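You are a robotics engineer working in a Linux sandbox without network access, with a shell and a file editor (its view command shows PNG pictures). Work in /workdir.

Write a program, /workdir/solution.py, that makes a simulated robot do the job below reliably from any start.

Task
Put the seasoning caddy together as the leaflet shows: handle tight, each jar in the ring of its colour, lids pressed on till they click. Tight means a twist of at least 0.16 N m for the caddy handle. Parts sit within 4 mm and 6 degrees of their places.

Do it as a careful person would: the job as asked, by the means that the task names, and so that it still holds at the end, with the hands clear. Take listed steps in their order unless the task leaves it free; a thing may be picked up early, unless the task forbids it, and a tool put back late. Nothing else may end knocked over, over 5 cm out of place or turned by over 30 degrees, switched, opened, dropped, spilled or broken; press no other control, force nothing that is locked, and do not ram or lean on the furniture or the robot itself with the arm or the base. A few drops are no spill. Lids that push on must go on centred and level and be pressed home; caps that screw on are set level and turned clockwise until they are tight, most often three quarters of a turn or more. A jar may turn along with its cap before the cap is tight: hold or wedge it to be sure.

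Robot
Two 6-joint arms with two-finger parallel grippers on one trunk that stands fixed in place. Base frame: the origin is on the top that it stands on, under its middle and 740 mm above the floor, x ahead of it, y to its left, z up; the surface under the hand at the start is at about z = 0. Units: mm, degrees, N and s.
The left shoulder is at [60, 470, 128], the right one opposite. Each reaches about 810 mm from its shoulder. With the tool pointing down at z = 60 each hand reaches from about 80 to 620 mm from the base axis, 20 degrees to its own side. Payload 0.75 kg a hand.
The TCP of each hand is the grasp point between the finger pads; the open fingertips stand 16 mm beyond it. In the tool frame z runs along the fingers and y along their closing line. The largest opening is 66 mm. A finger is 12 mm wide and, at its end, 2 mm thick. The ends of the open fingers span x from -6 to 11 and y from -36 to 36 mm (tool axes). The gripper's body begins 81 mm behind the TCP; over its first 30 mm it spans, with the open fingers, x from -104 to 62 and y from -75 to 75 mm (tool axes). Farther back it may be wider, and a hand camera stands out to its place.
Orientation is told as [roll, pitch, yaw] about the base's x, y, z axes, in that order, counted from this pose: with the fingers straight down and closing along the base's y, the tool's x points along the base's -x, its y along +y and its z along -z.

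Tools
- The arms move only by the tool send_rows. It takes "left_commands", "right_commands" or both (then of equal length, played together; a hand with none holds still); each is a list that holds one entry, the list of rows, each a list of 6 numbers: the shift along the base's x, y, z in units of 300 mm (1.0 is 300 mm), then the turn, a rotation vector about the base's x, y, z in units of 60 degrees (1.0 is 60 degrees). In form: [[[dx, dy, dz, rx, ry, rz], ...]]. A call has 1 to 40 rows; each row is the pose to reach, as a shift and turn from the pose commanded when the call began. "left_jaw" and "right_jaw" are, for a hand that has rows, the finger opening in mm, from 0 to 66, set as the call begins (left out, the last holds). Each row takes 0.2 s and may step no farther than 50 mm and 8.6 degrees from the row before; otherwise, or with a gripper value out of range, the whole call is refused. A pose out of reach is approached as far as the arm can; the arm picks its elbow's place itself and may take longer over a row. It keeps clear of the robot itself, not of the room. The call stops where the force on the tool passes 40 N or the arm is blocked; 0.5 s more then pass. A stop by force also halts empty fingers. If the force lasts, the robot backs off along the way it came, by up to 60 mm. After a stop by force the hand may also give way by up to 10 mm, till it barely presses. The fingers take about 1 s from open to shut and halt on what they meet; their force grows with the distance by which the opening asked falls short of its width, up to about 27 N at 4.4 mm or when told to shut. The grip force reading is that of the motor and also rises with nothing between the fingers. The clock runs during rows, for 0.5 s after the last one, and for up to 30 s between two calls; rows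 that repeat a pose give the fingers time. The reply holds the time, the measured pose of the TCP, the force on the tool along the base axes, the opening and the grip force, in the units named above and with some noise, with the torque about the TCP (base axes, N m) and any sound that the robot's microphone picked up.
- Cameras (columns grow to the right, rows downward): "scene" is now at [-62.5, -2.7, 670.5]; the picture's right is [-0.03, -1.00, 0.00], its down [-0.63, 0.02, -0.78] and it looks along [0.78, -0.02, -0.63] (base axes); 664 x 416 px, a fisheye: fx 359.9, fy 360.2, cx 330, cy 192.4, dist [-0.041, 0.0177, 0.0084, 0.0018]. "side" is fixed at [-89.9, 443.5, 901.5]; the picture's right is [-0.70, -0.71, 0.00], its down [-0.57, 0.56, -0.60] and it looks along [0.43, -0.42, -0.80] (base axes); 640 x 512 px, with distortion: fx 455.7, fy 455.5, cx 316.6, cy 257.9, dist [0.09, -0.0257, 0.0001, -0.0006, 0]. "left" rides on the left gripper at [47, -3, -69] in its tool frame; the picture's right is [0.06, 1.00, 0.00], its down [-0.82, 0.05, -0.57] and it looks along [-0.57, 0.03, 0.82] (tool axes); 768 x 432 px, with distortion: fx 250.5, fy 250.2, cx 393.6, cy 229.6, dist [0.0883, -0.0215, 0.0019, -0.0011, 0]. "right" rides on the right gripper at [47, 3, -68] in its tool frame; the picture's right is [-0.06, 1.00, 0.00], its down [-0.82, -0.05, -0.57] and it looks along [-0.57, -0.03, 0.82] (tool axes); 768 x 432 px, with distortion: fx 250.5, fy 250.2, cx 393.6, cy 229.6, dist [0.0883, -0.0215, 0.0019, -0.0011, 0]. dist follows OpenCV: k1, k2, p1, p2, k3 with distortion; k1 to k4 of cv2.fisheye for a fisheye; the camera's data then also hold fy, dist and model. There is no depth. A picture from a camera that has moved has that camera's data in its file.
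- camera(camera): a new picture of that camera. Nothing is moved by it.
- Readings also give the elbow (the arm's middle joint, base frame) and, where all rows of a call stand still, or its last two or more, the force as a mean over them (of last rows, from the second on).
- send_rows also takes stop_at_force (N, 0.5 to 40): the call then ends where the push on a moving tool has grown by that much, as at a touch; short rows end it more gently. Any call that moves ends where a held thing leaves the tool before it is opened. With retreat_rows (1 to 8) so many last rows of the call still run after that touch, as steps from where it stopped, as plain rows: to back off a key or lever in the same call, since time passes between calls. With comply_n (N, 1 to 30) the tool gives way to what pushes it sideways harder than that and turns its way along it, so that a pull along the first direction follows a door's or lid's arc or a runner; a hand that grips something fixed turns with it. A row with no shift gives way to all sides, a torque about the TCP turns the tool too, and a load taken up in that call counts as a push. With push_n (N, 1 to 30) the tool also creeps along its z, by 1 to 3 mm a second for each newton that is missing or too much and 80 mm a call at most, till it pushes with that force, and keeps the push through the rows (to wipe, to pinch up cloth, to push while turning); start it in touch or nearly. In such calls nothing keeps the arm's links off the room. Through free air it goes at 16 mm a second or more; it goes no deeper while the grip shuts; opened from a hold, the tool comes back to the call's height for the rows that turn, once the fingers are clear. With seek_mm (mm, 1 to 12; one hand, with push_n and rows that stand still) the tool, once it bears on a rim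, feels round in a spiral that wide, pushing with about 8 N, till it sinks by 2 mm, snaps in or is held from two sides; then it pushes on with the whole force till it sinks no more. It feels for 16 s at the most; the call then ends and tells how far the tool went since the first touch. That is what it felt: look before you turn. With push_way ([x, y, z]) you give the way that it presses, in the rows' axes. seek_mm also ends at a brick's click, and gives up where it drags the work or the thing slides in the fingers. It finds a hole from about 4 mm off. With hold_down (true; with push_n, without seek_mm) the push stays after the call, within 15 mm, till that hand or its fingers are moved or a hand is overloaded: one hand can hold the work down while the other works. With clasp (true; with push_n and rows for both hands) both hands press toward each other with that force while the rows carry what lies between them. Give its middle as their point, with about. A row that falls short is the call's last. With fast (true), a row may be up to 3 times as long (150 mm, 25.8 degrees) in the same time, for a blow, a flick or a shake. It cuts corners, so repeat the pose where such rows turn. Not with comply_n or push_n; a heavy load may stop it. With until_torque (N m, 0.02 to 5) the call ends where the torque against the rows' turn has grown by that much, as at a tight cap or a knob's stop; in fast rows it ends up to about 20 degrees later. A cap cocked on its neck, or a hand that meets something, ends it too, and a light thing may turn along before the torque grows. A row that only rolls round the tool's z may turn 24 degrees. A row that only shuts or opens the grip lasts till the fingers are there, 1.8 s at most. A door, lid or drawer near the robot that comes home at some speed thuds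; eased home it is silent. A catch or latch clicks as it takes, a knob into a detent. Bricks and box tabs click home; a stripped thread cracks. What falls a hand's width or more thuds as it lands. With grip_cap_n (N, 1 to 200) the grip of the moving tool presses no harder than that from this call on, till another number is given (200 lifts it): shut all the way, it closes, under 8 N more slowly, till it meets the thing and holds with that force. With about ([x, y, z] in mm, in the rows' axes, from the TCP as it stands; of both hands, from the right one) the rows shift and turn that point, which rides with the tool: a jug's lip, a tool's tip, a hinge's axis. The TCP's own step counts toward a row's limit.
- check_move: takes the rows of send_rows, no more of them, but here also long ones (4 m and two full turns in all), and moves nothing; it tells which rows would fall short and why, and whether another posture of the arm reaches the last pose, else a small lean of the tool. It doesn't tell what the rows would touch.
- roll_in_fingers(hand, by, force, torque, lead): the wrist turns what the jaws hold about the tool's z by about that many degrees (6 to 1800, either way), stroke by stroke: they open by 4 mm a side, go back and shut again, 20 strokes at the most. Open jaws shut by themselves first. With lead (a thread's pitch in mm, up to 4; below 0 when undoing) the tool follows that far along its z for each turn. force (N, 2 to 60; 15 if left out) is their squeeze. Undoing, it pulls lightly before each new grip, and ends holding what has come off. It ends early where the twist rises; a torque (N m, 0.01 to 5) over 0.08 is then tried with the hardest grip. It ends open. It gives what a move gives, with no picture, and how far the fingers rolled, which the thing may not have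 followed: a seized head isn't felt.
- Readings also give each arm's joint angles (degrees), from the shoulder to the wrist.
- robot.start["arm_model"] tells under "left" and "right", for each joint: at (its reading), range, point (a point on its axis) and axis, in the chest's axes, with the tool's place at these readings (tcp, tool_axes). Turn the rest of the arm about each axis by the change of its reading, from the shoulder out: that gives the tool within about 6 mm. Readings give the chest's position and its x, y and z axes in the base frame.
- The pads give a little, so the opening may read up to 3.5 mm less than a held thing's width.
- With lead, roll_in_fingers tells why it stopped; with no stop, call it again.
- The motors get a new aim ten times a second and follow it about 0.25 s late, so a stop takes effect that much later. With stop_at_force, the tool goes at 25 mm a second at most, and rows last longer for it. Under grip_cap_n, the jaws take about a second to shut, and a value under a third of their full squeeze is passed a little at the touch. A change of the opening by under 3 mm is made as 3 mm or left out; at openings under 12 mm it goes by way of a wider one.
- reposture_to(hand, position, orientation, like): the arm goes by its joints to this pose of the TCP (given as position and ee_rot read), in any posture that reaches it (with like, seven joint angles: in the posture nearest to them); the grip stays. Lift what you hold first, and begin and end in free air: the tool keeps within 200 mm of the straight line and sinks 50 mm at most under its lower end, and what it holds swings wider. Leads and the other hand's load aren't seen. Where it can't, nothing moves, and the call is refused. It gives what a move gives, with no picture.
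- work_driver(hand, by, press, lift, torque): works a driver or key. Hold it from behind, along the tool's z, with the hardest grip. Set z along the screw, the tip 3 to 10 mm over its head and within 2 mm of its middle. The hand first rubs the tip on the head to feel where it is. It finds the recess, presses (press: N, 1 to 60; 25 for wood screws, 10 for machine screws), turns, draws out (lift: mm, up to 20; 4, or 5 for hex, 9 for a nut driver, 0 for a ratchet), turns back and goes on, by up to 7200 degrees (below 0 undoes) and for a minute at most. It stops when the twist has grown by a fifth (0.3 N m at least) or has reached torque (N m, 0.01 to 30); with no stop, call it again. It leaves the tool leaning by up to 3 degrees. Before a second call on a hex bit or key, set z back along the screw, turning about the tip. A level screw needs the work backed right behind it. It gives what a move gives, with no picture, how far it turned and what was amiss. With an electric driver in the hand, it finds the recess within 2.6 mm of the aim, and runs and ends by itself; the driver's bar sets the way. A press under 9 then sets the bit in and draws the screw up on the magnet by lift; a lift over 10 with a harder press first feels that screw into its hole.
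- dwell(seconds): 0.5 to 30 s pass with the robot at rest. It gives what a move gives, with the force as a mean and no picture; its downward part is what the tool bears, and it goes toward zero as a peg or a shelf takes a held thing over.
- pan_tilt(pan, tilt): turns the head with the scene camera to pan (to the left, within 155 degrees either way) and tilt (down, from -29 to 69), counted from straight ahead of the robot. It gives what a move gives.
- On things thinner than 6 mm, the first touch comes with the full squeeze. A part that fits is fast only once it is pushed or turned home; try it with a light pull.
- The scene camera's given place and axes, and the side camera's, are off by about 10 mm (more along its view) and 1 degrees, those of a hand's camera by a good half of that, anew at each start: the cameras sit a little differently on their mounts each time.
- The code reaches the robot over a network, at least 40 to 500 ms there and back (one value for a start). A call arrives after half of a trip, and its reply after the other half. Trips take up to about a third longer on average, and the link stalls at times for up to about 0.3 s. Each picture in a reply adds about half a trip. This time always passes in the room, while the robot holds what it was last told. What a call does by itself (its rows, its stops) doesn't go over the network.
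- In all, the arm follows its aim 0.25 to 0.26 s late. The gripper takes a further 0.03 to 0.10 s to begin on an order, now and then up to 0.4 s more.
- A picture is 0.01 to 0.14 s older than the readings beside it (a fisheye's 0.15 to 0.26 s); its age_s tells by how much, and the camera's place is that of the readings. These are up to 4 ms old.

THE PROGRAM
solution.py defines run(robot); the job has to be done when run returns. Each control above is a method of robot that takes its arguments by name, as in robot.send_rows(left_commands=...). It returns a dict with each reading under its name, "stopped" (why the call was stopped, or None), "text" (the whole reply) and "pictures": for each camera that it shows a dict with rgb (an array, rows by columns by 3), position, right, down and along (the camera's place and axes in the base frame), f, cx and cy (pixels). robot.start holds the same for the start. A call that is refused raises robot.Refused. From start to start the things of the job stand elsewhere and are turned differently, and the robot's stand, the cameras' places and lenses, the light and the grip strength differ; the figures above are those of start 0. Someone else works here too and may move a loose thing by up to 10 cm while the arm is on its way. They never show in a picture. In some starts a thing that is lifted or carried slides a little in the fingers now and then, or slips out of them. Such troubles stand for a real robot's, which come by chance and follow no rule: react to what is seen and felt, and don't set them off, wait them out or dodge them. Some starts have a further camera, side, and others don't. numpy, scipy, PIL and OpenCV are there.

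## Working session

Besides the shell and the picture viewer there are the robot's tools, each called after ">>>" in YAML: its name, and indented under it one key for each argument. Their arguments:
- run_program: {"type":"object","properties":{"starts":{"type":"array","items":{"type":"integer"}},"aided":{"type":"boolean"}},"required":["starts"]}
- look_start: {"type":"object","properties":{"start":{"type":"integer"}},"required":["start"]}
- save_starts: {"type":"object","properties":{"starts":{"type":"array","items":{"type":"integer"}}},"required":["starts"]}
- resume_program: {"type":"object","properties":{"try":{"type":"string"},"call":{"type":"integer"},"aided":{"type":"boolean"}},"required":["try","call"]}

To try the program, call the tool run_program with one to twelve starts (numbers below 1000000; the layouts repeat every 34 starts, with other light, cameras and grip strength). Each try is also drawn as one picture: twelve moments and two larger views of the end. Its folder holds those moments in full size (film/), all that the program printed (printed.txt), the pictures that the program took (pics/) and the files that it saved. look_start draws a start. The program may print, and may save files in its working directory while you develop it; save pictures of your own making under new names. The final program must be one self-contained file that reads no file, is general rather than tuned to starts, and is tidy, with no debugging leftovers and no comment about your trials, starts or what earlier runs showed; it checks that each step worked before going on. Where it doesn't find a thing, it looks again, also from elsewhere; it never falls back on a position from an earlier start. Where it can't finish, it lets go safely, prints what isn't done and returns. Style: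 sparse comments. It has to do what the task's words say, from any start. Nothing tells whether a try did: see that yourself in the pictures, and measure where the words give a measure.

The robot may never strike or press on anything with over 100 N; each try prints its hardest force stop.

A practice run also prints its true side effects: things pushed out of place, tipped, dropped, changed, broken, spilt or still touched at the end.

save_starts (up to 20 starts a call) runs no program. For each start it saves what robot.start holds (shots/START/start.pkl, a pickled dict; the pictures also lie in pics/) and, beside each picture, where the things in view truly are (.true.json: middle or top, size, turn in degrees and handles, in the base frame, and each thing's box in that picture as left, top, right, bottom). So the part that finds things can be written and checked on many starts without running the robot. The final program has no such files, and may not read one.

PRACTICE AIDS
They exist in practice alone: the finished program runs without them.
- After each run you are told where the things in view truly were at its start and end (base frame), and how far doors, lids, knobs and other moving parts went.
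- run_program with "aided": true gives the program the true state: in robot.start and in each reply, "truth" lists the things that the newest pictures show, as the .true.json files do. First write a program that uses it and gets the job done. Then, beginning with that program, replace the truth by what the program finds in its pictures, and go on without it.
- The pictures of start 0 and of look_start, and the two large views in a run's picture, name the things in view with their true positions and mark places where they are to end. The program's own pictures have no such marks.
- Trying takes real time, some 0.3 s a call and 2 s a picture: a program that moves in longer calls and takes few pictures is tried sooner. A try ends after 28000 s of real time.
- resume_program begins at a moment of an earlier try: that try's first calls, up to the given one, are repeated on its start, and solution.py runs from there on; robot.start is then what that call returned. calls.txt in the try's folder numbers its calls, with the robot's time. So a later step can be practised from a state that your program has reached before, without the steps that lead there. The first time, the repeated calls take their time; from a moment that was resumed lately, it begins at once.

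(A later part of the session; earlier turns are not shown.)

```bash
cd /workdir && cat src/c_view.py src/d_shapes.py src/e_rig.py
```

```text
# ---------------------------------------------------------------- pictures

FINGER_RIM = np.array([(-29, 200, -60), (-29, 7.9, -60), (-1.7, 0.3, 16.5), (8.7, 0, 16.5), (20.6, 30, -46), (22.5, 200, -46)])


def camera_pose(picture):
    R = Rotation.from_matrix(np.c_[picture["right"], picture["down"], picture["along"]]).as_matrix()
    return pose(R, picture["position"])


def sample(image, uv):
    """Interpolated values at pixel places of any shape."""
    spots = np.ascontiguousarray(uv, np.float32).reshape(-1, 2)
    count = len(spots)
    spots = np.concatenate([spots, np.zeros((1024 - count % 1024, 2), np.float32)]).reshape(-1, 1024, 2)
    values = cv2.remap(image, spots, None, cv2.INTER_LINEAR, borderMode=cv2.BORDER_REPLICATE)
    return values.reshape((-1,) + image.shape[2:])[:count].reshape(uv.shape[:-1] + image.shape[2:])


class View:
    """A picture and its camera. A hand camera's pose follows the arm's calibration."""

    def __init__(self, picture, arm=None):
        self.picture, self.arm = picture, arm
        self.stand = camera_pose(picture)
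        self.grains = {}
        if arm:
            self.q = backward(shifted(self.stand @ inverse(arm.lens), -arm.shoulder))
            self.width = arm.width
        self.unmask()

    @property
    def pose(self):
        return self.arm.tool_at(self.q) @ self.arm.mount() if self.arm else self.stand

    def pixels(self, points):
        """Pixel places of points in the camera's frame."""
        p, k = self.picture, self.picture["dist"]
        depth = np.maximum(points[..., 2], 1e-3)
        x, y = points[..., 0] / depth, points[..., 1] / depth
        r2 = x * x + y * y + 1e-12
        if p["model"] == "fisheye":
            t = np.arctan(np.sqrt(r2))
            t2 = np.minimum(t * t, 1.5)
            gain = t * (1 + t2 * (k[0] + t2 * (k[1] + t2 * (k[2] + t2 * k[3])))) / np.sqrt(r2)
            u, v = x * gain, y * gain
        else:
            t2 = np.minimum(r2, 3.2)
            gain = 1 + t2 * (k[0] + t2 * (k[1] + t2 * k[4]))
            near = t2 / r2
            u = x * gain + near * (2 * k[2] * x * y + k[3] * (r2 + 2 * x * x))
            v = y * gain + near * (2 * k[3] * x * y + k[2] * (r2 + 2 * y * y))
        return np.clip(np.stack([p["f"] * u + p["cx"], p["fy"] * v + p["cy"]], -1), -3000, 3000)

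    def project(self, points):
        return self.pixels(carry(inverse(self.pose), points))

    def ground(self, uv, z):
        """Where the rays through these pixels meet a level plane."""
        uv = np.asarray(uv, float)
        rays = np.zeros(uv.shape[:-1] + (3,)) + UP
        for _ in range(12):
            gain = 1 + np.sum(rays[..., :2] ** 2, -1, keepdims=True) * (self.picture["model"] == "fisheye")
            rays[..., :2] += 0.85 * gain * (uv - self.pixels(rays)) / self.picture["f"]
        C = self.pose
        rays = rays @ C[:3, :3].T
        return C[:3, 3] + rays * (z - C[2, 3]) / np.minimum(rays[..., 2:], -1e-3)

    def sees(self, uv):
        rows, columns = self.free.shape
        return self.free[np.clip(uv[..., 1].astype(int), 0, rows - 1), np.clip(uv[..., 0].astype(int), 0, columns - 1)] > 0

    def hide(self, outline, margin=3):
        """Masks a polygon of pixel places."""
        outline = [np.round(outline).astype(np.int32)]
        cv2.fillPoly(self.free, outline, 0)
        cv2.polylines(self.free, outline, True, 0, 2 * margin)

    def hide_thing(self, kind, M):
        local = carry(inverse(self.pose) @ M, kind.skin)
        if (local[:, 2] > 10).any():
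            self.hide(cv2.convexHull(self.pixels(local[local[:, 2] > 10]).astype(np.float32))[:, 0])

    def unmask(self):
        self.free = np.zeros(self.picture["rgb"].shape[:2], np.uint8)
        self.free[4:-4, 4:-4] = 1
        if self.arm:
            rim = np.vstack([np.linspace(a, b, 12) for a, b in zip(FINGER_RIM, FINGER_RIM[1:])]) + [0, self.width / 2, 0]
            for side in (1, -1):
                self.hide(self.pixels(carry(inverse(self.arm.mount()), rim * [1, side, 1])))

    def despeckled(self):
        size = 9 if self.arm else 3
        return cv2.medianBlur(cv2.medianBlur(self.picture["rgb"], size), size)

    @functools.lru_cache(6)
    def image(self, plain=False):
        return cv2.GaussianBlur((self.despeckled if plain else self.picture["rgb"]).astype(np.float32), (0, 0), 0.7)

    def grain(self, uv, plain, blur):
        """The way that edges run at these pixels, as the cosine and sine of twice their normal's angle."""
        shrink = 2 if blur > 2 else 1
        if (plain, blur) not in self.grains:
            soft = cv2.GaussianBlur(40 * np.log(self.image(plain) + 25), (0, 0), blur)
            gx, gy = (cv2.Sobel(soft, -1, *way)[::shrink, ::shrink] * (blur + 0.7) / 8 for way in ((1, 0), (0, 1)))
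            xx, xy, yy = (cv2.transform(g, np.ones((1, 3))) for g in (gx * gx, gx * gy, gy * gy))
            self.grains[plain, blur] = (128 + 127 * cv2.merge([xx - yy, 2 * xy]) / (xx + yy + 3)[..., None]).round().astype(np.uint8)
        return (sample(self.grains[plain, blur], uv / shrink).astype(np.float32) - 128) / 127

    def tint(self, points, plain=False):
        """The logarithms of red to green and of green to blue at these points."""
        uv = self.project(points)
        tint = -np.diff(np.log(sample(self.image(plain), uv) + 8))
        return np.where(self.sees(uv)[..., None], tint, np.nan)


def traced(view, T, points, tangents):
    """Pixel places and normals of edge points at pose T in the camera's frame."""
    uv = view.pixels(carry(T, points))
    along = unit(view.pixels(carry(T, points + 0.2 * tangents)) - uv)
    return uv, along[..., ::-1] * [1, -1]


def find_edges(image, uv, normals, reach):
    """For each point, the offset along its normal and the strength of the likeliest edge."""
    steps = np.arange(-reach - 1, reach + 1.01, 0.5)
    spots = uv[:, None] + steps[:, None] * normals[:, None]
    aside = 1.2 * normals[:, None, ::-1] * [1, -1]
    profile = sample(image, np.stack([spots - aside, spots, spots + aside])).mean(0)
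    rise = 40 * norm(profile[:, 2:] - profile[:, :-2]) / (profile.mean((1, 2))[:, None] + 25)
    steps = steps[1:-1]
    peak = (rise[:, 1:-1] >= rise[:, :-2]) & (rise[:, 1:-1] > rise[:, 2:])
    merit = peak * np.sqrt(rise[:, 1:-1]) * np.exp(-(steps[1:-1] / reach) ** 2)
    i, j = np.arange(len(uv)), merit.argmax(1) + 1
    a, b, c = rise[i, j - 1], rise[i, j], rise[i, j + 1]
    return steps[j] + 0.5 * np.clip(0.5 * (a - c) / (a - 2 * b + c - 1e-9), -1, 1), b * (merit.max(1) > 0)


class Fit:
    """The pose of a shape, fitted to the edges in some views. Spread is the prior on its twist in a frame."""

    def __init__(self, shape, M, views, spread, reaches=(5, 3, 2, 1.5), frame=None, prior=None):
        prior, cameras = M if prior is None else prior, [view.pose for view in views]
        A = np.eye(6)
        if frame is not None:
            A[:3, 3:] = np.radians(np.cross(np.eye(3), frame[:3, 3] - M[:3, 3]).T)
            A = np.kron(np.eye(2), frame[:3, :3].T) @ A
        stiffness = A.T @ (A / np.square(spread)[:, None])
        for reach in reaches:
            rows = [self.measure(shape, M, view, C, reach) for view, C in zip(views, cameras)]
            J, offsets, strength = (np.concatenate(part) for part in zip(*rows))
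            step = np.zeros(6)
            for scale in (0.6, 0.4, 0.3, 0.25):
                miss = offsets - J @ step
                weight = np.clip(strength / 2.5 - 0.2, 0, 1) / (1 + (miss / (scale * reach)) ** 2) ** 2 / 0.5 ** 2
                self.information = J.T @ (J * weight[:, None])
                step = np.linalg.solve(self.information + stiffness, J.T @ (weight * offsets) - stiffness @ apart(M, prior))
            M = pose(turn(step[3:]) @ M[:3, :3], M[:3, 3] + step[:3])
        self.pose, self.count = M, len(miss)
        self.share = np.sum((np.abs(miss) < 0.6) * np.clip(strength - 0.5, 0, 1)) / (len(miss) + 3)

    @staticmethod
    def measure(shape, M, view, C, reach):
        T = inverse(C) @ M
        points, tangents = shape.edges(inverse(T)[:3, 3])
        uv, normals = traced(view, T, points, tangents)
        seen = view.sees(uv) & view.sees(uv + reach * normals) & view.sees(uv - reach * normals)
        points, uv, normals = points[seen], uv[seen], normals[seen]
        pull = np.einsum("anb,nb->na", view.pixels(carry(T, points) + 0.1 * C[:3, None, :3]) - uv, normals) / 0.1
        J = np.c_[pull, np.radians(np.cross(points @ M[:3, :3].T, pull))]
        return (J,) + find_edges(view.image(shape.speckled), uv, normals, reach)


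def outline_score(shape, M, shifts, view, blur):
    """How well edges run along the shape's outline at each shift of its pose, and the share in sight."""
    C = view.pose
    T = inverse(C) @ M
    points, tangents = shape.edges(inverse(T)[:3, 3], coarse=True)
    normals = traced(view, T, points, tangents)[1]
    uv = view.pixels((carry(T, points) + (shifts @ C[:3, :3])[:, None]).astype(np.float32))
    nx, ny = normals.T.astype(np.float32)
    grain, seen = view.grain(uv, shape.speckled, blur), view.sees(uv)
    return np.mean(seen * (grain[..., 0] * (nx * nx - ny * ny) + grain[..., 1] * 2 * nx * ny), 1), seen.mean(1)


def grid(half, step):
    line = np.arange(-(half // step), half // step + 1) * step
    return np.array([(x, y, 0.0) for x in line for y in line])


def search(shape, poses, views, shifts, blur):
    """The best score and pose among these poses, each tried at all shifts."""
    best = (-9.0, poses[0])
    for M in poses:
        score, seen = np.sum([outline_score(shape, M, shifts, view, blur) for view in views], 0)
        score = score / (seen + 0.25)
        if score.max() > best[0]:
            best = (score.max(), shifted(M, shifts[score.argmax()]))
    return best


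# ---------------------------------------------------------------- shapes

def circle(r, z, x=0.0, y=0.0, gap=2.5):
    count = max(int(2 * np.pi * r / gap), 12)
    a = np.arange(count) * 2 * np.pi / count
    return np.c_[x + r * np.cos(a), y + r * np.sin(a), z + 0 * a, -np.sin(a), np.cos(a), 0 * a]


def stroke(a, b, gap=2.5):
    a, b = np.array(a, float), np.array(b, float)
    count = max(int(norm(b - a) / gap), 1)
    return np.c_[a + (np.arange(count)[:, None] + 0.5) / count * (b - a), np.tile(unit(b - a), (count, 1))]


def square(half, z, x=0.0):
    corners = half * CORNERS + [x, 0]
    return [stroke([*a, z], [*b, z], 6) for a, b in zip(corners, np.roll(corners, 1, 0))]


class Shape:
    speckled = False

    def edges(self, eye, coarse=False):
        """Points and tangents of the edges that show from this eye."""
        lines = self.lines(eye)
        if coarse:
            lines = lines[::len(lines) // 110 + 1]
        ways = unit(eye - lines[:, :3])
        probes = lines[:, None, :3] + ways[:, None] * np.array([1.0, 2, 4, 7, 11, 16, 22, 30, 40, 52, 66])[:, None]
        lines = lines[~self.covers(probes).any(1)]
        return lines[:, :3], lines[:, 3:]


class Lathe(Shape):
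    """A turned shape: its profile as (radius, height), and the circles that show as edges."""

    def __init__(self, profile, rims, at=(0, 0), gap=2.5):
        self.r, self.z = np.array(profile, float).T
        self.at, self.gap = np.r_[at, 0.0], gap
        self.rims = np.vstack([circle(r, z, *at, gap) for r, z in rims])

    def lines(self, eye):
        eye, lines = eye - self.at, [self.rims]
        for r0, r1, z0, z1 in zip(self.r, self.r[1:], self.z, self.z[1:]):
            cosine = (r0 + (eye[2] - z0) * (r1 - r0) / max(z1 - z0, 1e-3)) / (norm(eye[:2]) + 1e-6)
            if z1 - z0 > 0.5 and abs(cosine) < 1:
                for a in np.arctan2(eye[1], eye[0]) + np.arccos(cosine) * np.array([1, -1]):
                    way = np.array([np.cos(a), np.sin(a), 0])
                    lines.append(stroke(self.at + r0 * way + z0 * UP, self.at + r1 * way + z1 * UP, self.gap))
        return np.vstack(lines)

    def covers(self, points):
        points = points - self.at
        return norm(points[..., :2]) < np.interp(points[..., 2], self.z, self.r, 0, 0) - 0.15


class Board(Shape):
    """A board with marks on its top and turned parts that stand on it."""

    def __init__(self, half, low, high, marks=(), posts=()):
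        self.half, self.low, self.high, self.posts = half * np.ones(2), low, high, posts
        self.fixed = np.vstack(square(half, low) + square(half, high) + list(marks))

    def lines(self, eye):
        return np.vstack([self.fixed] + [post.lines(eye) for post in self.posts])

    def covers(self, points):
        height = points[..., 2]
        inside = (np.abs(points[..., :2]) < self.half).all(-1) & (height > self.low) & (height < self.high)
        for post in self.posts:
            inside |= post.covers(points)
        return inside


class Spoon(Shape):
    """A stick with half an ellipsoid on top, its hollow toward x. The stick shows from a height on."""

    def __init__(self, shown, r=4.5, top=80, middle=(3.6, 0, 96), half=(7, 10.4, 14.1)):
        self.stick = Lathe([(r, shown), (r, top)], [(r, shown)])
        self.middle, self.half = np.array(middle, float), np.array(half, float)

    def lines(self, eye):
        eye_ = (eye - self.middle) / self.half
        way, far = unit(eye_), norm(eye_)
        ring = circle(1, 0, gap=0.2).reshape(-1, 2, 3)
        limb = np.sqrt(1 - far ** -2) * ring @ turn(swing(UP, way)).T + [way / far, 0 * way]
        bowl = np.concatenate([np.roll(ring, 1, -1), limb[limb[:, 0, 0] < -0.2]]) * self.half
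        return np.vstack([self.stick.lines(eye), np.c_[bowl[:, 0] + self.middle, unit(bowl[:, 1])]])

    def covers(self, points):
        inner = (points - self.middle) / self.half
        return self.stick.covers(points) | (norm(inner) < 0.97) & (inner[..., 0] < 0)


def block(half_x, half_y, low, high, x=0.0, y=0.0, corner=0.0):
    return x, y, (low + high) / 2, half_x, half_y, (high - low) / 2, corner


def drum(r, low, high, x=0.0, y=0.0):
    return block(r, r, low, high, x, y, r)


class Kind:
    """What a thing looks like and the room it takes."""

    def __init__(self, name, shape, solids):
        self.name, self.shape, self.solids = name, shape, np.array(solids, float)
        self.low = (self.solids[:, :3] - self.solids[:, 3:6]).min(0)
        self.high = (self.solids[:, :3] + self.solids[:, 3:6]).max(0)
        self.middle = (self.low + self.high) / 2

    def skin(self):
        """Points over its surface."""
        points = []
        for x, y, z, half_x, half_y, half_z, corner in self.solids:
            rim = circle(half_x, 0, gap=10)[:, :3] if corner == half_x else np.vstack(square((half_x, half_y), 0))[::2, :3]
            points += [rim + [x, y, height] for height in np.linspace(z - half_z, z + half_z, int(half_z / 10) + 2)]
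            if half_x > 50:
                points.append(grid(half_x, 18) + [x, y, z - half_z])
        return np.vstack(points)


SIDES = np.array([(1, 0), (0, 1), (-1, 0), (0, -1)], float)
PINS, RINGS, SPOON_HOLES = 80 * CORNERS, 42 * CORNERS, 74 * SIDES
RACK_HOLES = [(0, y) for y in (-105, -35, 35, 105)]
BOARD_TOP, PLATE_TOP, MAT_TOP = 18.0, 52.0, 10.0

BASE = Kind("base", Board(94.7, 4.2, 16.6, posts=[Lathe([(2.9, 18), (2.9, 52), (1.8, 54)], [(2.9, 18.2), (1.8, 54)], c) for c in PINS]
                          + [Lathe([(7.9, 18), (7.9, 44), (2.9, 44), (2.9, 60), (1.9, 62)], [(7.8, 18), (7.9, 44), (2.8, 44.4), (1.9, 62)])]),
            [block(95, 95, 0, 18), drum(8, 0, 44), drum(3, 0, 62)] + [drum(3, 0, 54, *c) for c in PINS])
PLATE = Kind("plate", Board(93, -8, 0, [circle(r, 0.25, *c, 5) for c in RINGS for r in (27.1, 34)] + [circle(3.9, 0)]
                            + [circle(4.05, 0, *c) for c in PINS] + [circle(5.6, 0, *c) for c in SPOON_HOLES]),
             [block(93, 93, -8, 0)] + [drum(8, -26, 0, *c) for c in SPOON_HOLES])
SPACER = Kind("spacer", Lathe([(7.9, 0), (7.9, 26)], [(7.9, 0), (7.9, 26), (4.3, 0), (4.3, 26)], gap=1.5), [drum(8, 0, 26)])
HANDLE = Kind("handle", Lathe([(8.9, 0), (8.9, 14), (5.9, 22.5), (5.9, 60.3), (13.7, 68.8), (13.7, 90), (10, 93.3)],
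                              [(8.9, 0), (8.9, 14), (13.7, 68.8), (10, 93.3)]),
              [drum(9, 0, 18), drum(6, 0, 70), drum(14, 64, 94)])
JAR = Kind("jar", Lathe([(25.7, 1.5), (25.7, 50)], [(25.7, 1.5), (25.7, 50), (25.9, 66)]), [drum(26.5, 0, 66)])
JAR.shape.speckled = True
LID = Kind("lid", Lathe([(22, 0), (22, 6), (26, 6), (26, 11), (8.8, 11), (8.8, 23.5), (7, 26)], [(26, 6), (26, 11), (8.8, 11), (8.8, 23.5)]),
           [drum(26.5, 0, 12), drum(9, 0, 26)])
SPOON = Kind("spoon", Spoon(27), [drum(4.5, 0, 85), block(4.5, 10.5, 82, 110, corner=4)])
RACK = Kind("rack", Board((14, 125), 10, 37, [circle(5.6, 37, *c) for c in RACK_HOLES] + square((125, 158), MAT_TOP, -95)),
            [block(14, 125, 0, 37), block(125, 158, 0, MAT_TOP, -95)])
MAT = Kind("mat", Board((125, 145), 0, MAT_TOP), [block(125, 145, 0, MAT_TOP)] + [drum(2.5, 0, 22, x, 115) for x in range(-98, 99, 49)])
LEAFLET = Kind("leaflet", Board((148.5, 210.7), -0.5, 0), [block(151, 213, -120, 0)])
LEAFLET_LEAN = flat(0, 0, 6) @ pose(spin(1, -60)) @ flat(148.5, 0)
WALLS = Kind("walls", None, [block(100, 2000, 0, 2000, 305), block(2000, 100, 0, 2000, y=-710)])
TRUNK = Kind("trunk", None, [drum(55, 0, 45), drum(45, 0, 300, -10), drum(90, 250, 800, -60)])
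IDLE_HAND = Kind("idle hand", None, [drum(45, -20, 400), drum(115, 65, 400)])
ARM_FOOT = Kind("arm's foot", None, [drum(106, 0, 80), drum(72, 0, 170)])


# ---------------------------------------------------------------- calibration

class Thing:
    def __init__(self, kind, pose, name=None):
        self.kind, self.pose, self.name = kind, pose, name or kind.name
        self.done = False

    @property
    def middle(self):
        return carry(self.pose, self.kind.middle)


class Rig:
    """Calibrates the arms on sightings of level things that stand still."""

    FLOOR = np.diag([0.15, 0.15, 0.15, 0.05, 0.05, 0.05]) ** 2

    def __init__(self, arms):
        self.arms, self.marks, self.heights, self.sightings = arms, [], [], {}

    def mark(self, M):
        self.marks.append(np.r_[M[:3, 3], yaw_of(M)])
        self.heights.append(M[2, 3])
        return len(self.marks) - 1

    def place_of(self, mark):
        return flat(*self.marks[mark])

    def add(self, view, mark, fit):
        noise = np.linalg.inv(fit.information + 1e-3 * np.eye(6)) + self.FLOOR
        self.sightings[id(view), mark] = (self.arms.index(view.arm), view.q, mark, inverse(view.pose) @ fit.pose,
                                          np.linalg.cholesky(np.linalg.inv(noise)).T)

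    def forget(self, view, mark):
        self.sightings.pop((id(view), mark), None)

    def solve(self, rounds=2):
        side, q, mark, seen, whiten = (np.array(column) for column in zip(*self.sightings.values()))
        n = len(Arm.SPREAD)

        def misfit(x):
            marks, found = x[2 * n:].reshape(-1, 4), np.zeros_like(seen)
            for i, arm in enumerate(self.arms):
                errors = x[i * n:i * n + n]
                found[side == i] = arm.tool_at(q[side == i], errors) @ arm.mount(errors) @ seen[side == i]
            gap = apart(found, pose(spin(2, marks[mark, 3]), marks[mark, :3]))
            return np.r_[(whiten @ gap[..., None]).ravel(), x[:2 * n] / np.tile(Arm.SPREAD, 2), (marks[:, 2] - self.heights) / 0.3]

        x = np.concatenate([arm.errors for arm in self.arms] + self.marks)
        for _ in range(rounds):
            miss = misfit(x)
            J = np.stack([misfit(x + 0.01 * e) - miss for e in np.eye(len(x))], 1) / 0.01
            weight = np.ones(len(miss))
            for _ in range(10):
                step = -np.linalg.solve(J.T @ (J * weight[:, None]) + 1e-4 * np.eye(len(x)), J.T @ (weight * miss))
                self.strain = np.sum((miss + J @ step)[:6 * len(q)].reshape(-1, 6) ** 2, 1)
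                weight[:6 * len(q)] = np.repeat(1 / (1 + self.strain / 15), 6)
            x = x + step
        self.arms[0].errors, self.arms[1].errors, self.marks = x[:n], x[n:2 * n], list(x[2 * n:].reshape(-1, 4))
```

```bash
cd /workdir && cat src/f_room.py src/g_cell.py src/h_find.py
```

```text
# ---------------------------------------------------------------- room to move

FINGER_BALLS = np.array([(x, y, z, r) for z, y, r, xs in (
    (15.2, 1.3, 1.3, (-0.5, 3.5, 7.5)), (9, 2.7, 2.2, (-2, 3, 8)), (2, 4.5, 3.3, (-3.5, 2.5, 8.5)), (-8, 7.5, 5, (-5.5, 1.5, 8.5)),
    (-20, 11, 8, (-8, 0, 9)), (-35, 15, 12, (-11, 9)), (-52, 19, 16, (-13, 9)), (-70, 23, 20, (-13, 13))) for x in xs])
BODY_BALLS = np.array([(x, y, -98, 21) for x in (-14, 14) for y in (-60, -36, -12, 12, 36, 60)]
                      + [(-84, 0, -115, 38), (-45, 0, -130, 24), (52, 0, -78, 17), (0, 0, -135, 38), (0, 0, -170, 38), (0, 0, -200, 40)])


def hand_balls(width):
    finger = FINGER_BALLS + [0, width / 2, 0, 0]
    return np.vstack([finger, finger * [1, -1, 1, 1], BODY_BALLS])


def gaps(things, centres, most=40.0):
    """The distance of each point from the nearest thing or the table, up to a limit."""
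    least = np.minimum(centres[..., 2], most)
    for thing in things:
        solids = thing.kind.solids
        local = carry(inverse(thing.pose), centres)
        near = ((local > thing.kind.low - most) & (local < thing.kind.high + most)).all(-1)
        if near.any():
            corner = solids[:, 6]
            d = np.abs(local[near][:, None] - solids[:, :3]) - solids[:, 3:6]
            d = np.stack([box_distance(d[..., :2] + corner[:, None]) - corner, d[..., 2]], -1)
            least[near] = np.minimum(least[near], box_distance(d).min(-1))
    return least


def box_distance(d):
    return norm(np.maximum(d, 0)) + np.minimum(d.max(-1), 0)


def clearance(arm, T, balls, things):
    """How far the forearm and these balls of the tool's frame stay from the things at each pose, up to 25 mm."""
    q = arm.joints(T)
    fore = (spin(2, q[:, 0]) @ spin(1, q[:, 1] + np.maximum(q[:, 2], 12)))[:, None, :, 2]
    forearm = carry(T, [(0, 0, -WRIST_TO_TCP)]) - fore * np.array([45, 90, 135, 180])[:, None]
    centres = np.concatenate([carry(T, balls[:, :3]), forearm], 1)
    return np.minimum((gaps(things, centres, 65.0) - np.r_[balls[:, 3], [40] * 4]).min(1), 25)


# ---------------------------------------------------------------- moving about

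class Cell:
    """The arms and the things around them."""

    def __init__(self, robot):
        self.robot = robot
        self.arms = [Arm(robot, "left"), Arm(robot, "right")]
        self.things = [Thing(TRUNK, np.eye(4))] + [Thing(ARM_FOOT, flat(*arm.shoulder[:2])) for arm in self.arms]
        self.floor = 150.0  # hands and loads cross the table above this

    def all_of(self, *kinds):
        return [thing for thing in self.things if thing.kind in kinds]

    def other(self, arm):
        return self.arms[arm is self.arms[0]]

    @staticmethod
    def rest_of(arm):
        return arm.shoulder * [0, 0.87, 0] + [290, 0, 250]

    @staticmethod
    def balls(arm, width):
        if not arm.load:
            return hand_balls(width)
        return np.vstack([hand_balls(width), np.pad(carry(arm.grip, arm.load.kind.skin), ((0, 0), (0, 1)))])

    def room(self, arm, T, balls, without=()):
        things = [thing for thing in self.things if thing not in without and thing is not arm.load]
        return clearance(arm, T, balls, things + [Thing(IDLE_HAND, flat(*self.rest_of(self.other(arm))))])

    def ways(self, arm, here, goal, balls):
        """Ways from one pose to another, the lowest first, each as a list of legs."""
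        hang = max(T[2, 3] - np.min(carry(T, balls[:, :3])[:, 2] - balls[:, 3]) for T in (here, goal))
        step = apart(goal, here)
        if norm(step[:2]) < 30 and norm(step[3:]) < 20:
            yield [straight(here, goal, 20)]
        for rise in (0, 25, 50, 80, 120, 160):
            height = max(here[2, 3], goal[2, 3], self.floor + hang) + rise
            for pull in (0, 70, 140):
                up, over = (arm.within_reach(shifted(T, (height - T[2, 3]) * UP), pull) for T in (here, goal))
                yield [straight(here, up, 28), arm.route(up, over), straight(over, goal, 28)]

    def travel(self, arm, goal, jaw=None):
        """Takes the hand over whatever is in the way to a pose."""
        if not self.other(arm).parked:
            self.park(self.other(arm))
        arm.parked = False
        here, balls = arm.tool, self.balls(arm, max(arm.width, jaw or 0))
        ends, best = self.room(arm, np.array([here, goal]), balls), (-np.inf, None)
        for legs in self.ways(arm, here, goal, balls):
            path = np.concatenate([[here]] + legs)
            if arm.slack(path[1:]).min() < min(arm.slack(here), 0) - 2:
                continue
            path = np.concatenate([straight(A, B, 12) for A, B in zip(path, path[1:])])
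            wanted = [min(end, 10) - 2.5 + 0.2 * (norm(path[:, :2, 3] - T[:2, 3]) + norm(apart(path, T)[:, 3:]))
                      for end, T in zip(ends, (here, goal))]
            margin = np.min(self.room(arm, path, balls) - np.minimum(np.minimum(*wanted), 18))
            if arm.load and arm.load.kind is JAR:
                margin = min(margin, max(lean_of(here @ arm.grip), 10) + 3 - lean_of(path @ arm.grip).max())
            if margin > best[0]:
                best = (margin, legs)
            if margin >= 0:
                break
        dbg('  travel', arm.side, goal[:3, 3], 'margin', best[0])  #DBG
        if best[0] < -10:
            raise Retry("no free way for the hand")
        arm.follow(np.concatenate([np.concatenate([leg, leg[-1:][:len(leg) > 1]]) for leg in best[1]]), jaw=jaw)

    def park(self, arm):
        other = self.other(arm)
        other.parked, was = True, other.parked
        options = pose(tool_turn(np.arange(-180, 180, 20)), self.rest_of(arm))
        fit = (arm.slack(options) > 0) & (self.room(arm, options, hand_balls(66)) > 20)
        try:
            self.travel(arm, options[np.argmin(np.abs(arm.joints(options)[:, 5] - np.clip(arm.q[5], -60, 60)) + 1000 * ~fit)])
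            arm.parked = True
        finally:
            other.parked = was

    def shoot(self, arm):
        return View(self.robot.camera(camera=arm.side)["pictures"][arm.side], arm)

    def vantages(self, arm, target, distance, pitches=(-40, -25, -10, 5, 20, 35), rolls=(-20, 0, 20)):
        """Free poses from which the camera has the target above the fingers."""
        R = tool_turn(*np.array(list(itertools.product(range(-180, 180, 15), pitches, rolls)), float).T)
        T = pose(R, target - R @ carry(arm.mount(), distance * unit([0, -0.5, 1])))
        T = T[(arm.slack(T) > 4) & (T[:, 2, 3] > self.floor + 15)]
        return T[self.room(arm, T, hand_balls(66)) > 20] if len(T) else T

    def look(self, target, distance=260.0, aside=(0, 0), arms=None):
        """A picture of a place, from above it or from some way aside, by the hand that is better placed."""
        best = (np.inf, None, None)
        for arm in arms or self.arms:
            T = self.vantages(arm, target, distance)
            if len(T):
                q = arm.joints(T)
                cost = norm((T @ arm.mount())[:, :2, 3] - target[:2] - aside) / 3 + 0.15 * np.abs(q[:, 5] - arm.q[5]) + 15 * arm.parked
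                if cost.min() < best[0]:
                    best = (cost.min(), arm, T[cost.argmin()])
        _, arm, T = best
        if not arm:
            return []
        try:
            self.travel(arm, T, None if arm.load else 66)
        except Retry:
            return []
        return [self.shoot(arm)]


# ---------------------------------------------------------------- finding things in pictures

COLOURS = ("green", "orange", "red", "white")
RING_TINTS = np.array([(-0.32, 0.88), (0.34, 0.55), (0.8, 0.2), (0.02, 0.04)])
FILL_TINTS = np.array([(-0.13, 0.55), (0.3, 0.43), (0.63, 0.34), (0.02, 0.1)])


def lying(heading, z, dip=0.0):
    return pose(spin(2, heading) @ spin(1, 90 - dip), (0, 0, z))


def rests(kind):
    """The ways in which a loose thing may rest on the table, on a mat or on a mat's edge."""
    level = [flat(0, 0, z) for z in (0, MAT_TOP)]
    if kind is SPACER:
        return np.array(level + [lying(a, z + 8) @ flat(0, 0, -13) for a in range(0, 180, 20) for z in (0, MAT_TOP)])
    if kind is HANDLE:
        return np.array(level + [lying(a, z + 8.5, dip) @ flat(0, 0, -7) for a in range(0, 360, 10) for z, dip in ((0, 5), (0, 12), (10, 5), (11, -4))])
    return np.array(level + [pose(spin(2, a) @ spin(1, lean), (0, 0, z)) for a in range(0, 360, 45) for lean, z in ((13, 5), (24, 9))])


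def patch(xs, ys, step):
    return np.array([(x, y, 0.0) for x in np.arange(xs[0], xs[1] + 1, step) for y in np.arange(ys[0], ys[1] + 1, step)])


def watchers(views, point, things, count=3, size=14.0):
    """The views that show a point best, among those with a free line of sight."""
    ranked = []
    for view in views:
        C = view.pose
        eye, local = C[:3, 3] - point, carry(inverse(C), point)
        if local[2] > 40 and eye[2] > 0.45 * norm(eye) and view.sees(view.pixels(local + size * np.c_[SIDES, np.zeros(4)])).all():
            ranked.append((norm(eye) ** 2 / eye[2], view, point + unit(eye) * np.arange(size, 170, 7)[:, None]))
    ranked.sort(key=lambda entry: entry[0])
    return list(itertools.islice((view for _, view, ray in ranked if gaps(things, ray, 5.0).min() > 0), count))


def mean_tint(views, points, plain=False):
    tints = np.concatenate([view.tint(points, plain) for view in views])
    tints = tints[~np.isnan(tints[:, 0])]
    return np.median(tints, 0) if len(tints) else np.zeros(2)


def match_colours(tints, known):
    """Which of the known tints each of these is, none of them twice."""
    return min(itertools.permutations(range(len(known)), len(tints)), key=lambda order: np.sum((known[list(order)] - tints) ** 2))


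def fill_tint(M, views):
    return mean_tint(views, carry(M, np.vstack([circle(10, z)[:, :3] for z in (25, 40)])), True)


def find_board(kind, poses, views, spots):
    """The score and pose of a large thing, looked for around each of these spots."""
    def nearest(M):
        return sorted(views, key=lambda view: norm(view.pose[:3, 3] - carry(M, kind.middle)))[:4]

    tries = [shifted(np.array(poses), spot) for spot in spots]
    tries = sorted((search(kind.shape, M, nearest(M[0]), grid(40, 5), 2.5) for M in tries), key=lambda t: -t[0])
    score, M = max((search(kind.shape, [pose(spin(2, a) @ M[:3, :3], M[:3, 3]) for a in (-4, -2, 0, 2, 4)], nearest(M), grid(8, 2), 1.2)
                    for _, M in tries[:4]), key=lambda t: t[0])
    return score, Fit(kind.shape, M, nearest(M), [5, 5, 0.01, 0.01, 0.01, 3], (3, 2, 1.5)).pose


def examine(kind, poses, views, half=8):
    """The score and pose of a loose thing that may be near one of these poses."""
    if len(poses) > 30:
        M = search(kind.shape, poses[::5], views, grid(half, 4), 2.5)[1]
        poses = poses[poses[:, :3, 2] @ M[:3, 2] > 0.94]
    M = search(kind.shape, poses, views, grid(half, 2), 2.5)[1]
    M = Fit(kind.shape, M, views, [3, 3, 3, 6, 6, 6] if len(views) > 1 else [3, 3, 0.3, 2, 2, 6], (4, 3, 2, 1.5)).pose
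    return likeness(kind, M, views), M


def likeness(kind, M, views):
    """How much the views look like this thing at this pose, by its outline and its colour."""
    score = search(kind.shape, [M], views, np.zeros((1, 3)), 1.2)[0]
    if kind in (SPACER, HANDLE):
        tints = np.concatenate([view.tint(carry(M, circle(4, 10)[:, :3])) for view in views])
        score += 0.3 * np.mean(tints[:, 1] > 0.75) - 0.1
    if kind is JAR:
        inside, around = ([np.log(sample(view.image(), view.project(carry(M, np.vstack(rings)[:, :3]))) + 8) for view in views]
                          for rings in ([circle(14, 45), circle(14, 20)], [circle(60, 25, gap=5)]))
        strangeness = np.mean([np.median(norm(a[:, None] - b).min(1)) for a, b in zip(inside, around)])
        score += 2 * min(strangeness, 0.12) - 0.1
    return score


def vacant(kind, M, things):
    """Whether a thing at this pose keeps out of the others, and off the plate and the base."""
    axis = carry(M, np.linspace(4, kind.high[2] - 4, 6)[:, None] * UP)
    over = [np.abs(carry(inverse(thing.pose), axis)[:, :2]).max(1).min() for thing in things if thing.kind in (PLATE, BASE)]
    return gaps([thing for thing in things if thing.kind not in (MAT, RACK)], axis + UP).min() > 4 and min(over, default=99) > 80


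def brass_spots(views, spots):
    """Those of the spots where some views show brass, the plainest first."""
    hits = []
    for view in views:
        points = spots + np.array([8, 16, 24])[:, None, None] * UP
        tint, eye = view.tint(points), view.pose[:3, 3] - spots
        brass = np.clip(tint[..., 1] - 0.8, 0, 0.4) * (np.abs(tint[..., 0] - 0.35) < 0.45)
        valid = (eye[:, 2] > 0.45 * norm(eye)) & (norm(eye) < 450) & (carry(inverse(view.pose), spots)[:, 2] > 40)
        hits.append(np.where(valid[None], brass, np.nan))
    seen = np.sum(~np.isnan(hits), 0)
    strength, found = (np.nansum(hits, 0) / (seen + 1)).max(0), []
    while strength.max() > 0.03 and len(found) < 16:
        found.append(spots[strength.argmax()])
        strength[norm(spots - found[-1]) < 15] = 0
    return found


def hunt(kinds, views, xs, ys, things, least=0.36):
    """Loose things of these kinds within some bounds, the likeliest first. A kind is listed once for each that is wanted."""
    found, kinds, things, known = [], list(kinds), list(things), len(things)
    for kind in dict.fromkeys(kinds):
        if kind in (SPACER, HANDLE):
            spots = patch(xs, ys, 4)
            spots = brass_spots(views, spots[gaps([thing for thing in things if thing.kind is not MAT], spots + 28 * UP, 3.0) > 2])
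        else:
            near = [(spot, watchers(views, spot + 15 * UP + kind.middle, things)) for spot in patch(xs, ys, 44)]
            tries = [search(kind.shape, [flat(*spot[:2], 5)], best, grid(24, 4), 2.5) for spot, best in near if best]
            spots = []
            for _, M in sorted(tries, key=lambda t: -t[0]):
                if len(spots) < 12 and all(norm(M[:2, 3] - spot[:2]) > 20 for spot in spots) and vacant(kind, M, things):
                    spots.append(M[:3, 3] * [1, 1, 0])
        for spot in spots:
            best = watchers(views, spot + (45 if kind is JAR else 22) * UP, things, 4)
            if best:
                found.append((*examine(kind, shifted(rests(kind), spot), best), kind, best))
    for score, M, kind, best in sorted(found, key=lambda t: -t[0]):
        if kind in kinds and score > least and vacant(kind, M, things):
            kinds.remove(kind)
            things.append(Thing(kind, M))
            things[-1].score, things[-1].tint = score, fill_tint(M, best)
    return things[known:]
```

```bash
cd /workdir && cat src/i_scout.py
```

```text
class Scout(Cell):
    """Calibrates the arms, finds the things and keeps track of them."""

    LOOSE = [JAR] * 4 + [LID] * 4 + [SPACER] * 4 + [HANDLE]

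    def glance(self, pan, tilt):
        """Rough places of the plate, the base and the leaflet, from the head."""
        self.robot.pan_tilt(pan=pan, tilt=tilt)
        self.robot.dwell(seconds=0.5)
        head = View(self.robot.camera(camera="scene")["pictures"]["scene"])
        yaws = range(-45, 45, 6)
        score, plate = find_board(PLATE, [flat(0, 0, z, a) for a in yaws for z in (26, 46)], [head], patch((160, 480), (-480, 480), 80))
        spots = patch((160, 480), (-480, 480), 10)
        spots = spots[norm(spots[:, :2] - plate[:2, 3]) > 170]
        red = np.nan_to_num(head.tint(spots[:, None] + grid(80, 20) + BOARD_TOP * UP)[..., 0])
        spot = spots[np.minimum(red, np.percentile(red, 95)).mean(1).argmax()]
        base = find_board(BASE, [flat(0, 0, plate[2, 3] - 36, a) for a in yaws], [head], [spot])[1]
        leaflet = find_board(LEAFLET, [flat(0, 0, 0, a) @ LEAFLET_LEAN for a in (-4, 0, 4)], [head], patch((460, 540), (-320, 320), 80))[1]
        dbg('glance', score, plate[:3, 3], base[:3, 3], (leaflet @ inverse(LEAFLET_LEAN))[:3, 3])  #DBG
        if score < 0.35:
            raise Retry("the plate is not to be seen")
        self.plate = Thing(PLATE, flat(*plate[:2, 3], MAT_TOP + 26, yaw_of(plate)))
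        self.base = Thing(BASE, flat(*base[:2, 3], 0, yaw_of(base)))
        self.things = self.all_of(TRUNK, ARM_FOOT) + [self.plate, self.base]
        self.set_leaflet(shifted(leaflet, [-20, 0, 0]))

    def set_leaflet(self, M):
        self.things = [thing for thing in self.things if thing.kind not in (LEAFLET, WALLS)]
        self.things += [Thing(LEAFLET, M), Thing(WALLS, flat(*(M @ inverse(LEAFLET_LEAN))[:2, 3]))]

    def sight(self, view, thing, wide=False):
        """Enters a view of the plate or the base into the calibration."""
        M = self.rig.place_of(thing.mark)
        points = carry(M, 80 * np.c_[np.r_[CORNERS, SIDES], np.zeros(8)])
        view.unmask()
        self.rig.forget(view, thing.mark)
        local = carry(inverse(view.pose), points)
        if view.sees(view.pixels(local)).sum() < 3 or local[:, 2].min() < 50 or norm(local).mean() > 420:
            return False
        if wide:
            turns = [M @ flat(0, 0, z, a) for a in range(-12, 13, 4) for z in (-12, 0, 12)]
            M = search(thing.kind.shape, turns, [view], grid(66, 3), 2.5)[1]
        fit = Fit(thing.kind.shape, M, [view], [20, 20, 20, 5, 5, 5], (9, 7, 5, 3, 2, 1.5) if wide else (4, 3, 2, 1.5))
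        if wide: dbg('sight', view.arm.side, thing.name, fit.share, fit.count)  #DBG
        if fit.share > (0.65 if thing is self.plate else 0.5):
            self.rig.add(view, thing.mark, fit)
            return True
        return False

    def refit(self, views):
        for _ in range(2):
            for view, thing in itertools.product(views, (self.plate, self.base)):
                self.sight(view, thing)
            self.rig.solve()
        for thing in (self.plate, self.base):
            thing.pose = self.rig.place_of(thing.mark)
        dbg('refit', np.sort(self.rig.strain)[::-1].round(), self.arms[0].errors, self.arms[1].errors)  #DBG

    def calibrate(self):
        """Each hand looks at the plate and at the base with its wrist turned in many ways."""
        self.rig, views = Rig(self.arms), []
        for thing in (self.plate, self.base):
            thing.mark = self.rig.mark(thing.pose)
        for arm in sorted(self.arms, key=lambda arm: norm(arm.shoulder - self.plate.pose[:3, 3])):
            good = 0
            for thing, count in zip(sorted((self.plate, self.base), key=lambda thing: norm(arm.shoulder - thing.pose[:3, 3])), (5, 2)):
                middle = self.rig.place_of(thing.mark)[:3, 3]
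                T = np.concatenate([self.vantages(arm, middle, distance, (-30, -10, 10, 28)) for distance in (250, 300)])
                for goal in spread_out(arm, T, count):
                    self.travel(arm, goal, 66)
                    views.append(self.shoot(arm))
                    if self.sight(views[-1], thing, wide=True):
                        self.rig.solve()
                        good += 1
            if good < 3:
                raise Retry("too few good views to calibrate the " + arm.side + " hand")
        self.refit(views)
        if np.median(self.rig.strain) > 30:
            raise Retry("the views of the plate and the base don't agree")
        return views

    def survey(self, nudge=0.0):
        """Pictures of the whole table."""
        views = []
        for arm in sorted(self.arms, key=lambda arm: arm.parked):
            for row, out in enumerate((40, 250, 460)):
                for x in (170, 330, 490)[::(-1) ** row]:
                    target = np.array([x, self.base.pose[1, 3] + np.sign(arm.shoulder[1]) * (out + nudge), 0])
                    views += self.look(target, 270, (nudge, nudge), [arm])
        return views

    def take_stock(self):
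        """Finds everything that the job needs."""
        for arm in self.arms[::-1]:
            self.park(arm)
        for pan, tilt in ((0, 58), (12, 50), (-12, 50)):
            try:
                self.glance(pan, tilt)
                views = self.calibrate()
                break
            except Retry as why:
                dbg('RETRY', why)  #DBG
                for arm in self.arms:
                    arm.errors = np.zeros(18)
                    self.park(arm)
        else:
            raise GiveUp("the plate and the base were not found")
        self.floor = 135.0
        views += self.survey()
        self.refit(views)
        self.find_fixtures(views)
        self.read_plate(views)
        self.floor = 85.0
        self.find_missing(views)

    def find_fixtures(self, views):
        turns = [flat(0, 0, 0, a) for a in range(-12, 13, 4)]
        mat = find_board(MAT, turns, views, grid(80, 80) + self.plate.pose[:3, 3] * [1, 1, 0])[1]
        spots = [spot for spot in patch((360, 520), (-560, 480), 80) if norm(spot - mat[:3, 3]) > 280]
        score, rack = find_board(RACK, turns, views, spots)
        if score < 0.3:
            raise GiveUp("the spoons' rack was not found")
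        leaflet = self.all_of(LEAFLET)[0].pose
        self.set_leaflet(find_board(LEAFLET, [leaflet], views, [np.array([20, 0, 0])])[1])
        self.things += [Thing(MAT, mat), Thing(RACK, rack)]
        for hole in RACK_HOLES:
            turns = [rack @ flat(*hole, MAT_TOP, a) for a in range(0, 360, 20)]
            best = watchers(views, carry(turns[0], [0, 0, 96]), self.things, 5)
            if best:
                score, M = examine(SPOON, np.array(turns), best, 6)
                dbg('spoon', score, M[:3, 3], yaw_of(M), lean_of(M))  #DBG
                self.things += [Thing(SPOON, M)] * int(score > 0.2)

    def read_plate(self, views):
        """Turns the plate's frame so that the orange ring has its place in the leaflet, and notes the rings' colours."""
        best = watchers(views, self.plate.pose[:3, 3], [], 6)
        tints = [mean_tint(best, carry(self.plate.pose, circle(30.5, 0, *ring)[:, :3])) for ring in RINGS]
        colours = [COLOURS[i] for i in match_colours(np.array(tints), RING_TINTS)]
        quarters = colours.index("orange") - 1
        self.plate.pose = self.plate.pose @ flat(0, 0, 0, 90 * quarters)
        self.rings = dict(zip(np.roll(colours, -quarters), RINGS))
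        self.base.pose = self.base.pose @ flat(0, 0, 0, -90 * round((yaw_of(self.base.pose) + 90) / 90))
        dbg('plate', yaw_of(self.plate.pose), 'base', yaw_of(self.base.pose), list(map(str, self.rings)))  #DBG

    def missing(self):
        kinds = list(self.LOOSE)
        for thing in self.all_of(*kinds):
            kinds.remove(thing.kind)
        return kinds

    def find_missing(self, views, xs=(90, 620), ys=(-760, 760)):
        """Enters the loose things that these views show and that aren't known yet."""
        found = hunt(self.missing(), views, xs, ys, self.things)
        jars = [thing for thing in found if thing.kind is JAR]
        free = [i for i, colour in enumerate(COLOURS) if colour not in [jar.colour for jar in self.all_of(JAR)]]
        for jar, i in zip(jars, match_colours(np.array([jar.tint for jar in jars]).reshape(-1, 2), FILL_TINTS[free])):
            jar.colour = COLOURS[free[i]]
        for thing in found: dbg('found', thing.name, getattr(thing, 'colour', ''), thing.score, thing.middle, lean_of(thing.pose))  #DBG
        self.things += found

    def look_about(self, middle):
        return [view for aside in ((-90, 0), (50, 90), (50, -90)) for view in self.look(middle * [1, 1, 0], 280, aside)]

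    def find_again(self, thing):
        """Looks for a thing that isn't where it was thought to be, first near that place."""
        x, y, _ = middle = thing.middle
        self.things.remove(thing)
        self.find_missing(self.look_about(middle), (x - 150, x + 150), (y - 150, y + 150))

    def find_all(self, kind):
        for nudge in (50, -50):
            if kind in self.missing():
                self.find_missing(self.survey(nudge))

    def move_caddy(self, M):
        """Notes a new pose of the base; what is built on it goes along."""
        change = M @ inverse(self.base.pose)
        for thing in self.things:
            if thing.done or thing is self.base:
                thing.pose = change @ thing.pose

    def find_large(self, thing):
        """Looks anew for the plate or the base. On the base, the plate stands for both."""
        shown = self.plate if self.plate.done else thing
        views = self.look_about(shown.pose[:3, 3])
        turns = [shown.pose @ flat(0, 0, 0, a) for a in range(-42, 45, 6)]
        score, M = find_board(shown.kind, turns, views, grid(80, 80))
        dbg('find_large', shown.name, score, apart(M, shown.pose))  #DBG
        if score < 0.3:
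            raise Retry("the " + shown.name + " is not to be seen")
        if shown is self.base or shown.done:
            self.move_caddy(M @ inverse(shown.pose) @ self.base.pose)
        else:
            shown.pose = M


def spread_out(arm, T, count):
    """Some of these poses that differ most at the wrist, in the order of its roll."""
    if not len(T):
        return T
    q = arm.joints(T)[:, 3:] * [1, 1, 0.25]
    picks = [np.argmax(norm(q - q.mean(0)))]
    while len(picks) < min(count, len(T)):
        picks.append(np.argmax(norm(q[:, None] - q[picks]).min(1)))
    return T[sorted(picks, key=lambda i: -q[i, 2] * np.sign(arm.q[5]))]
```

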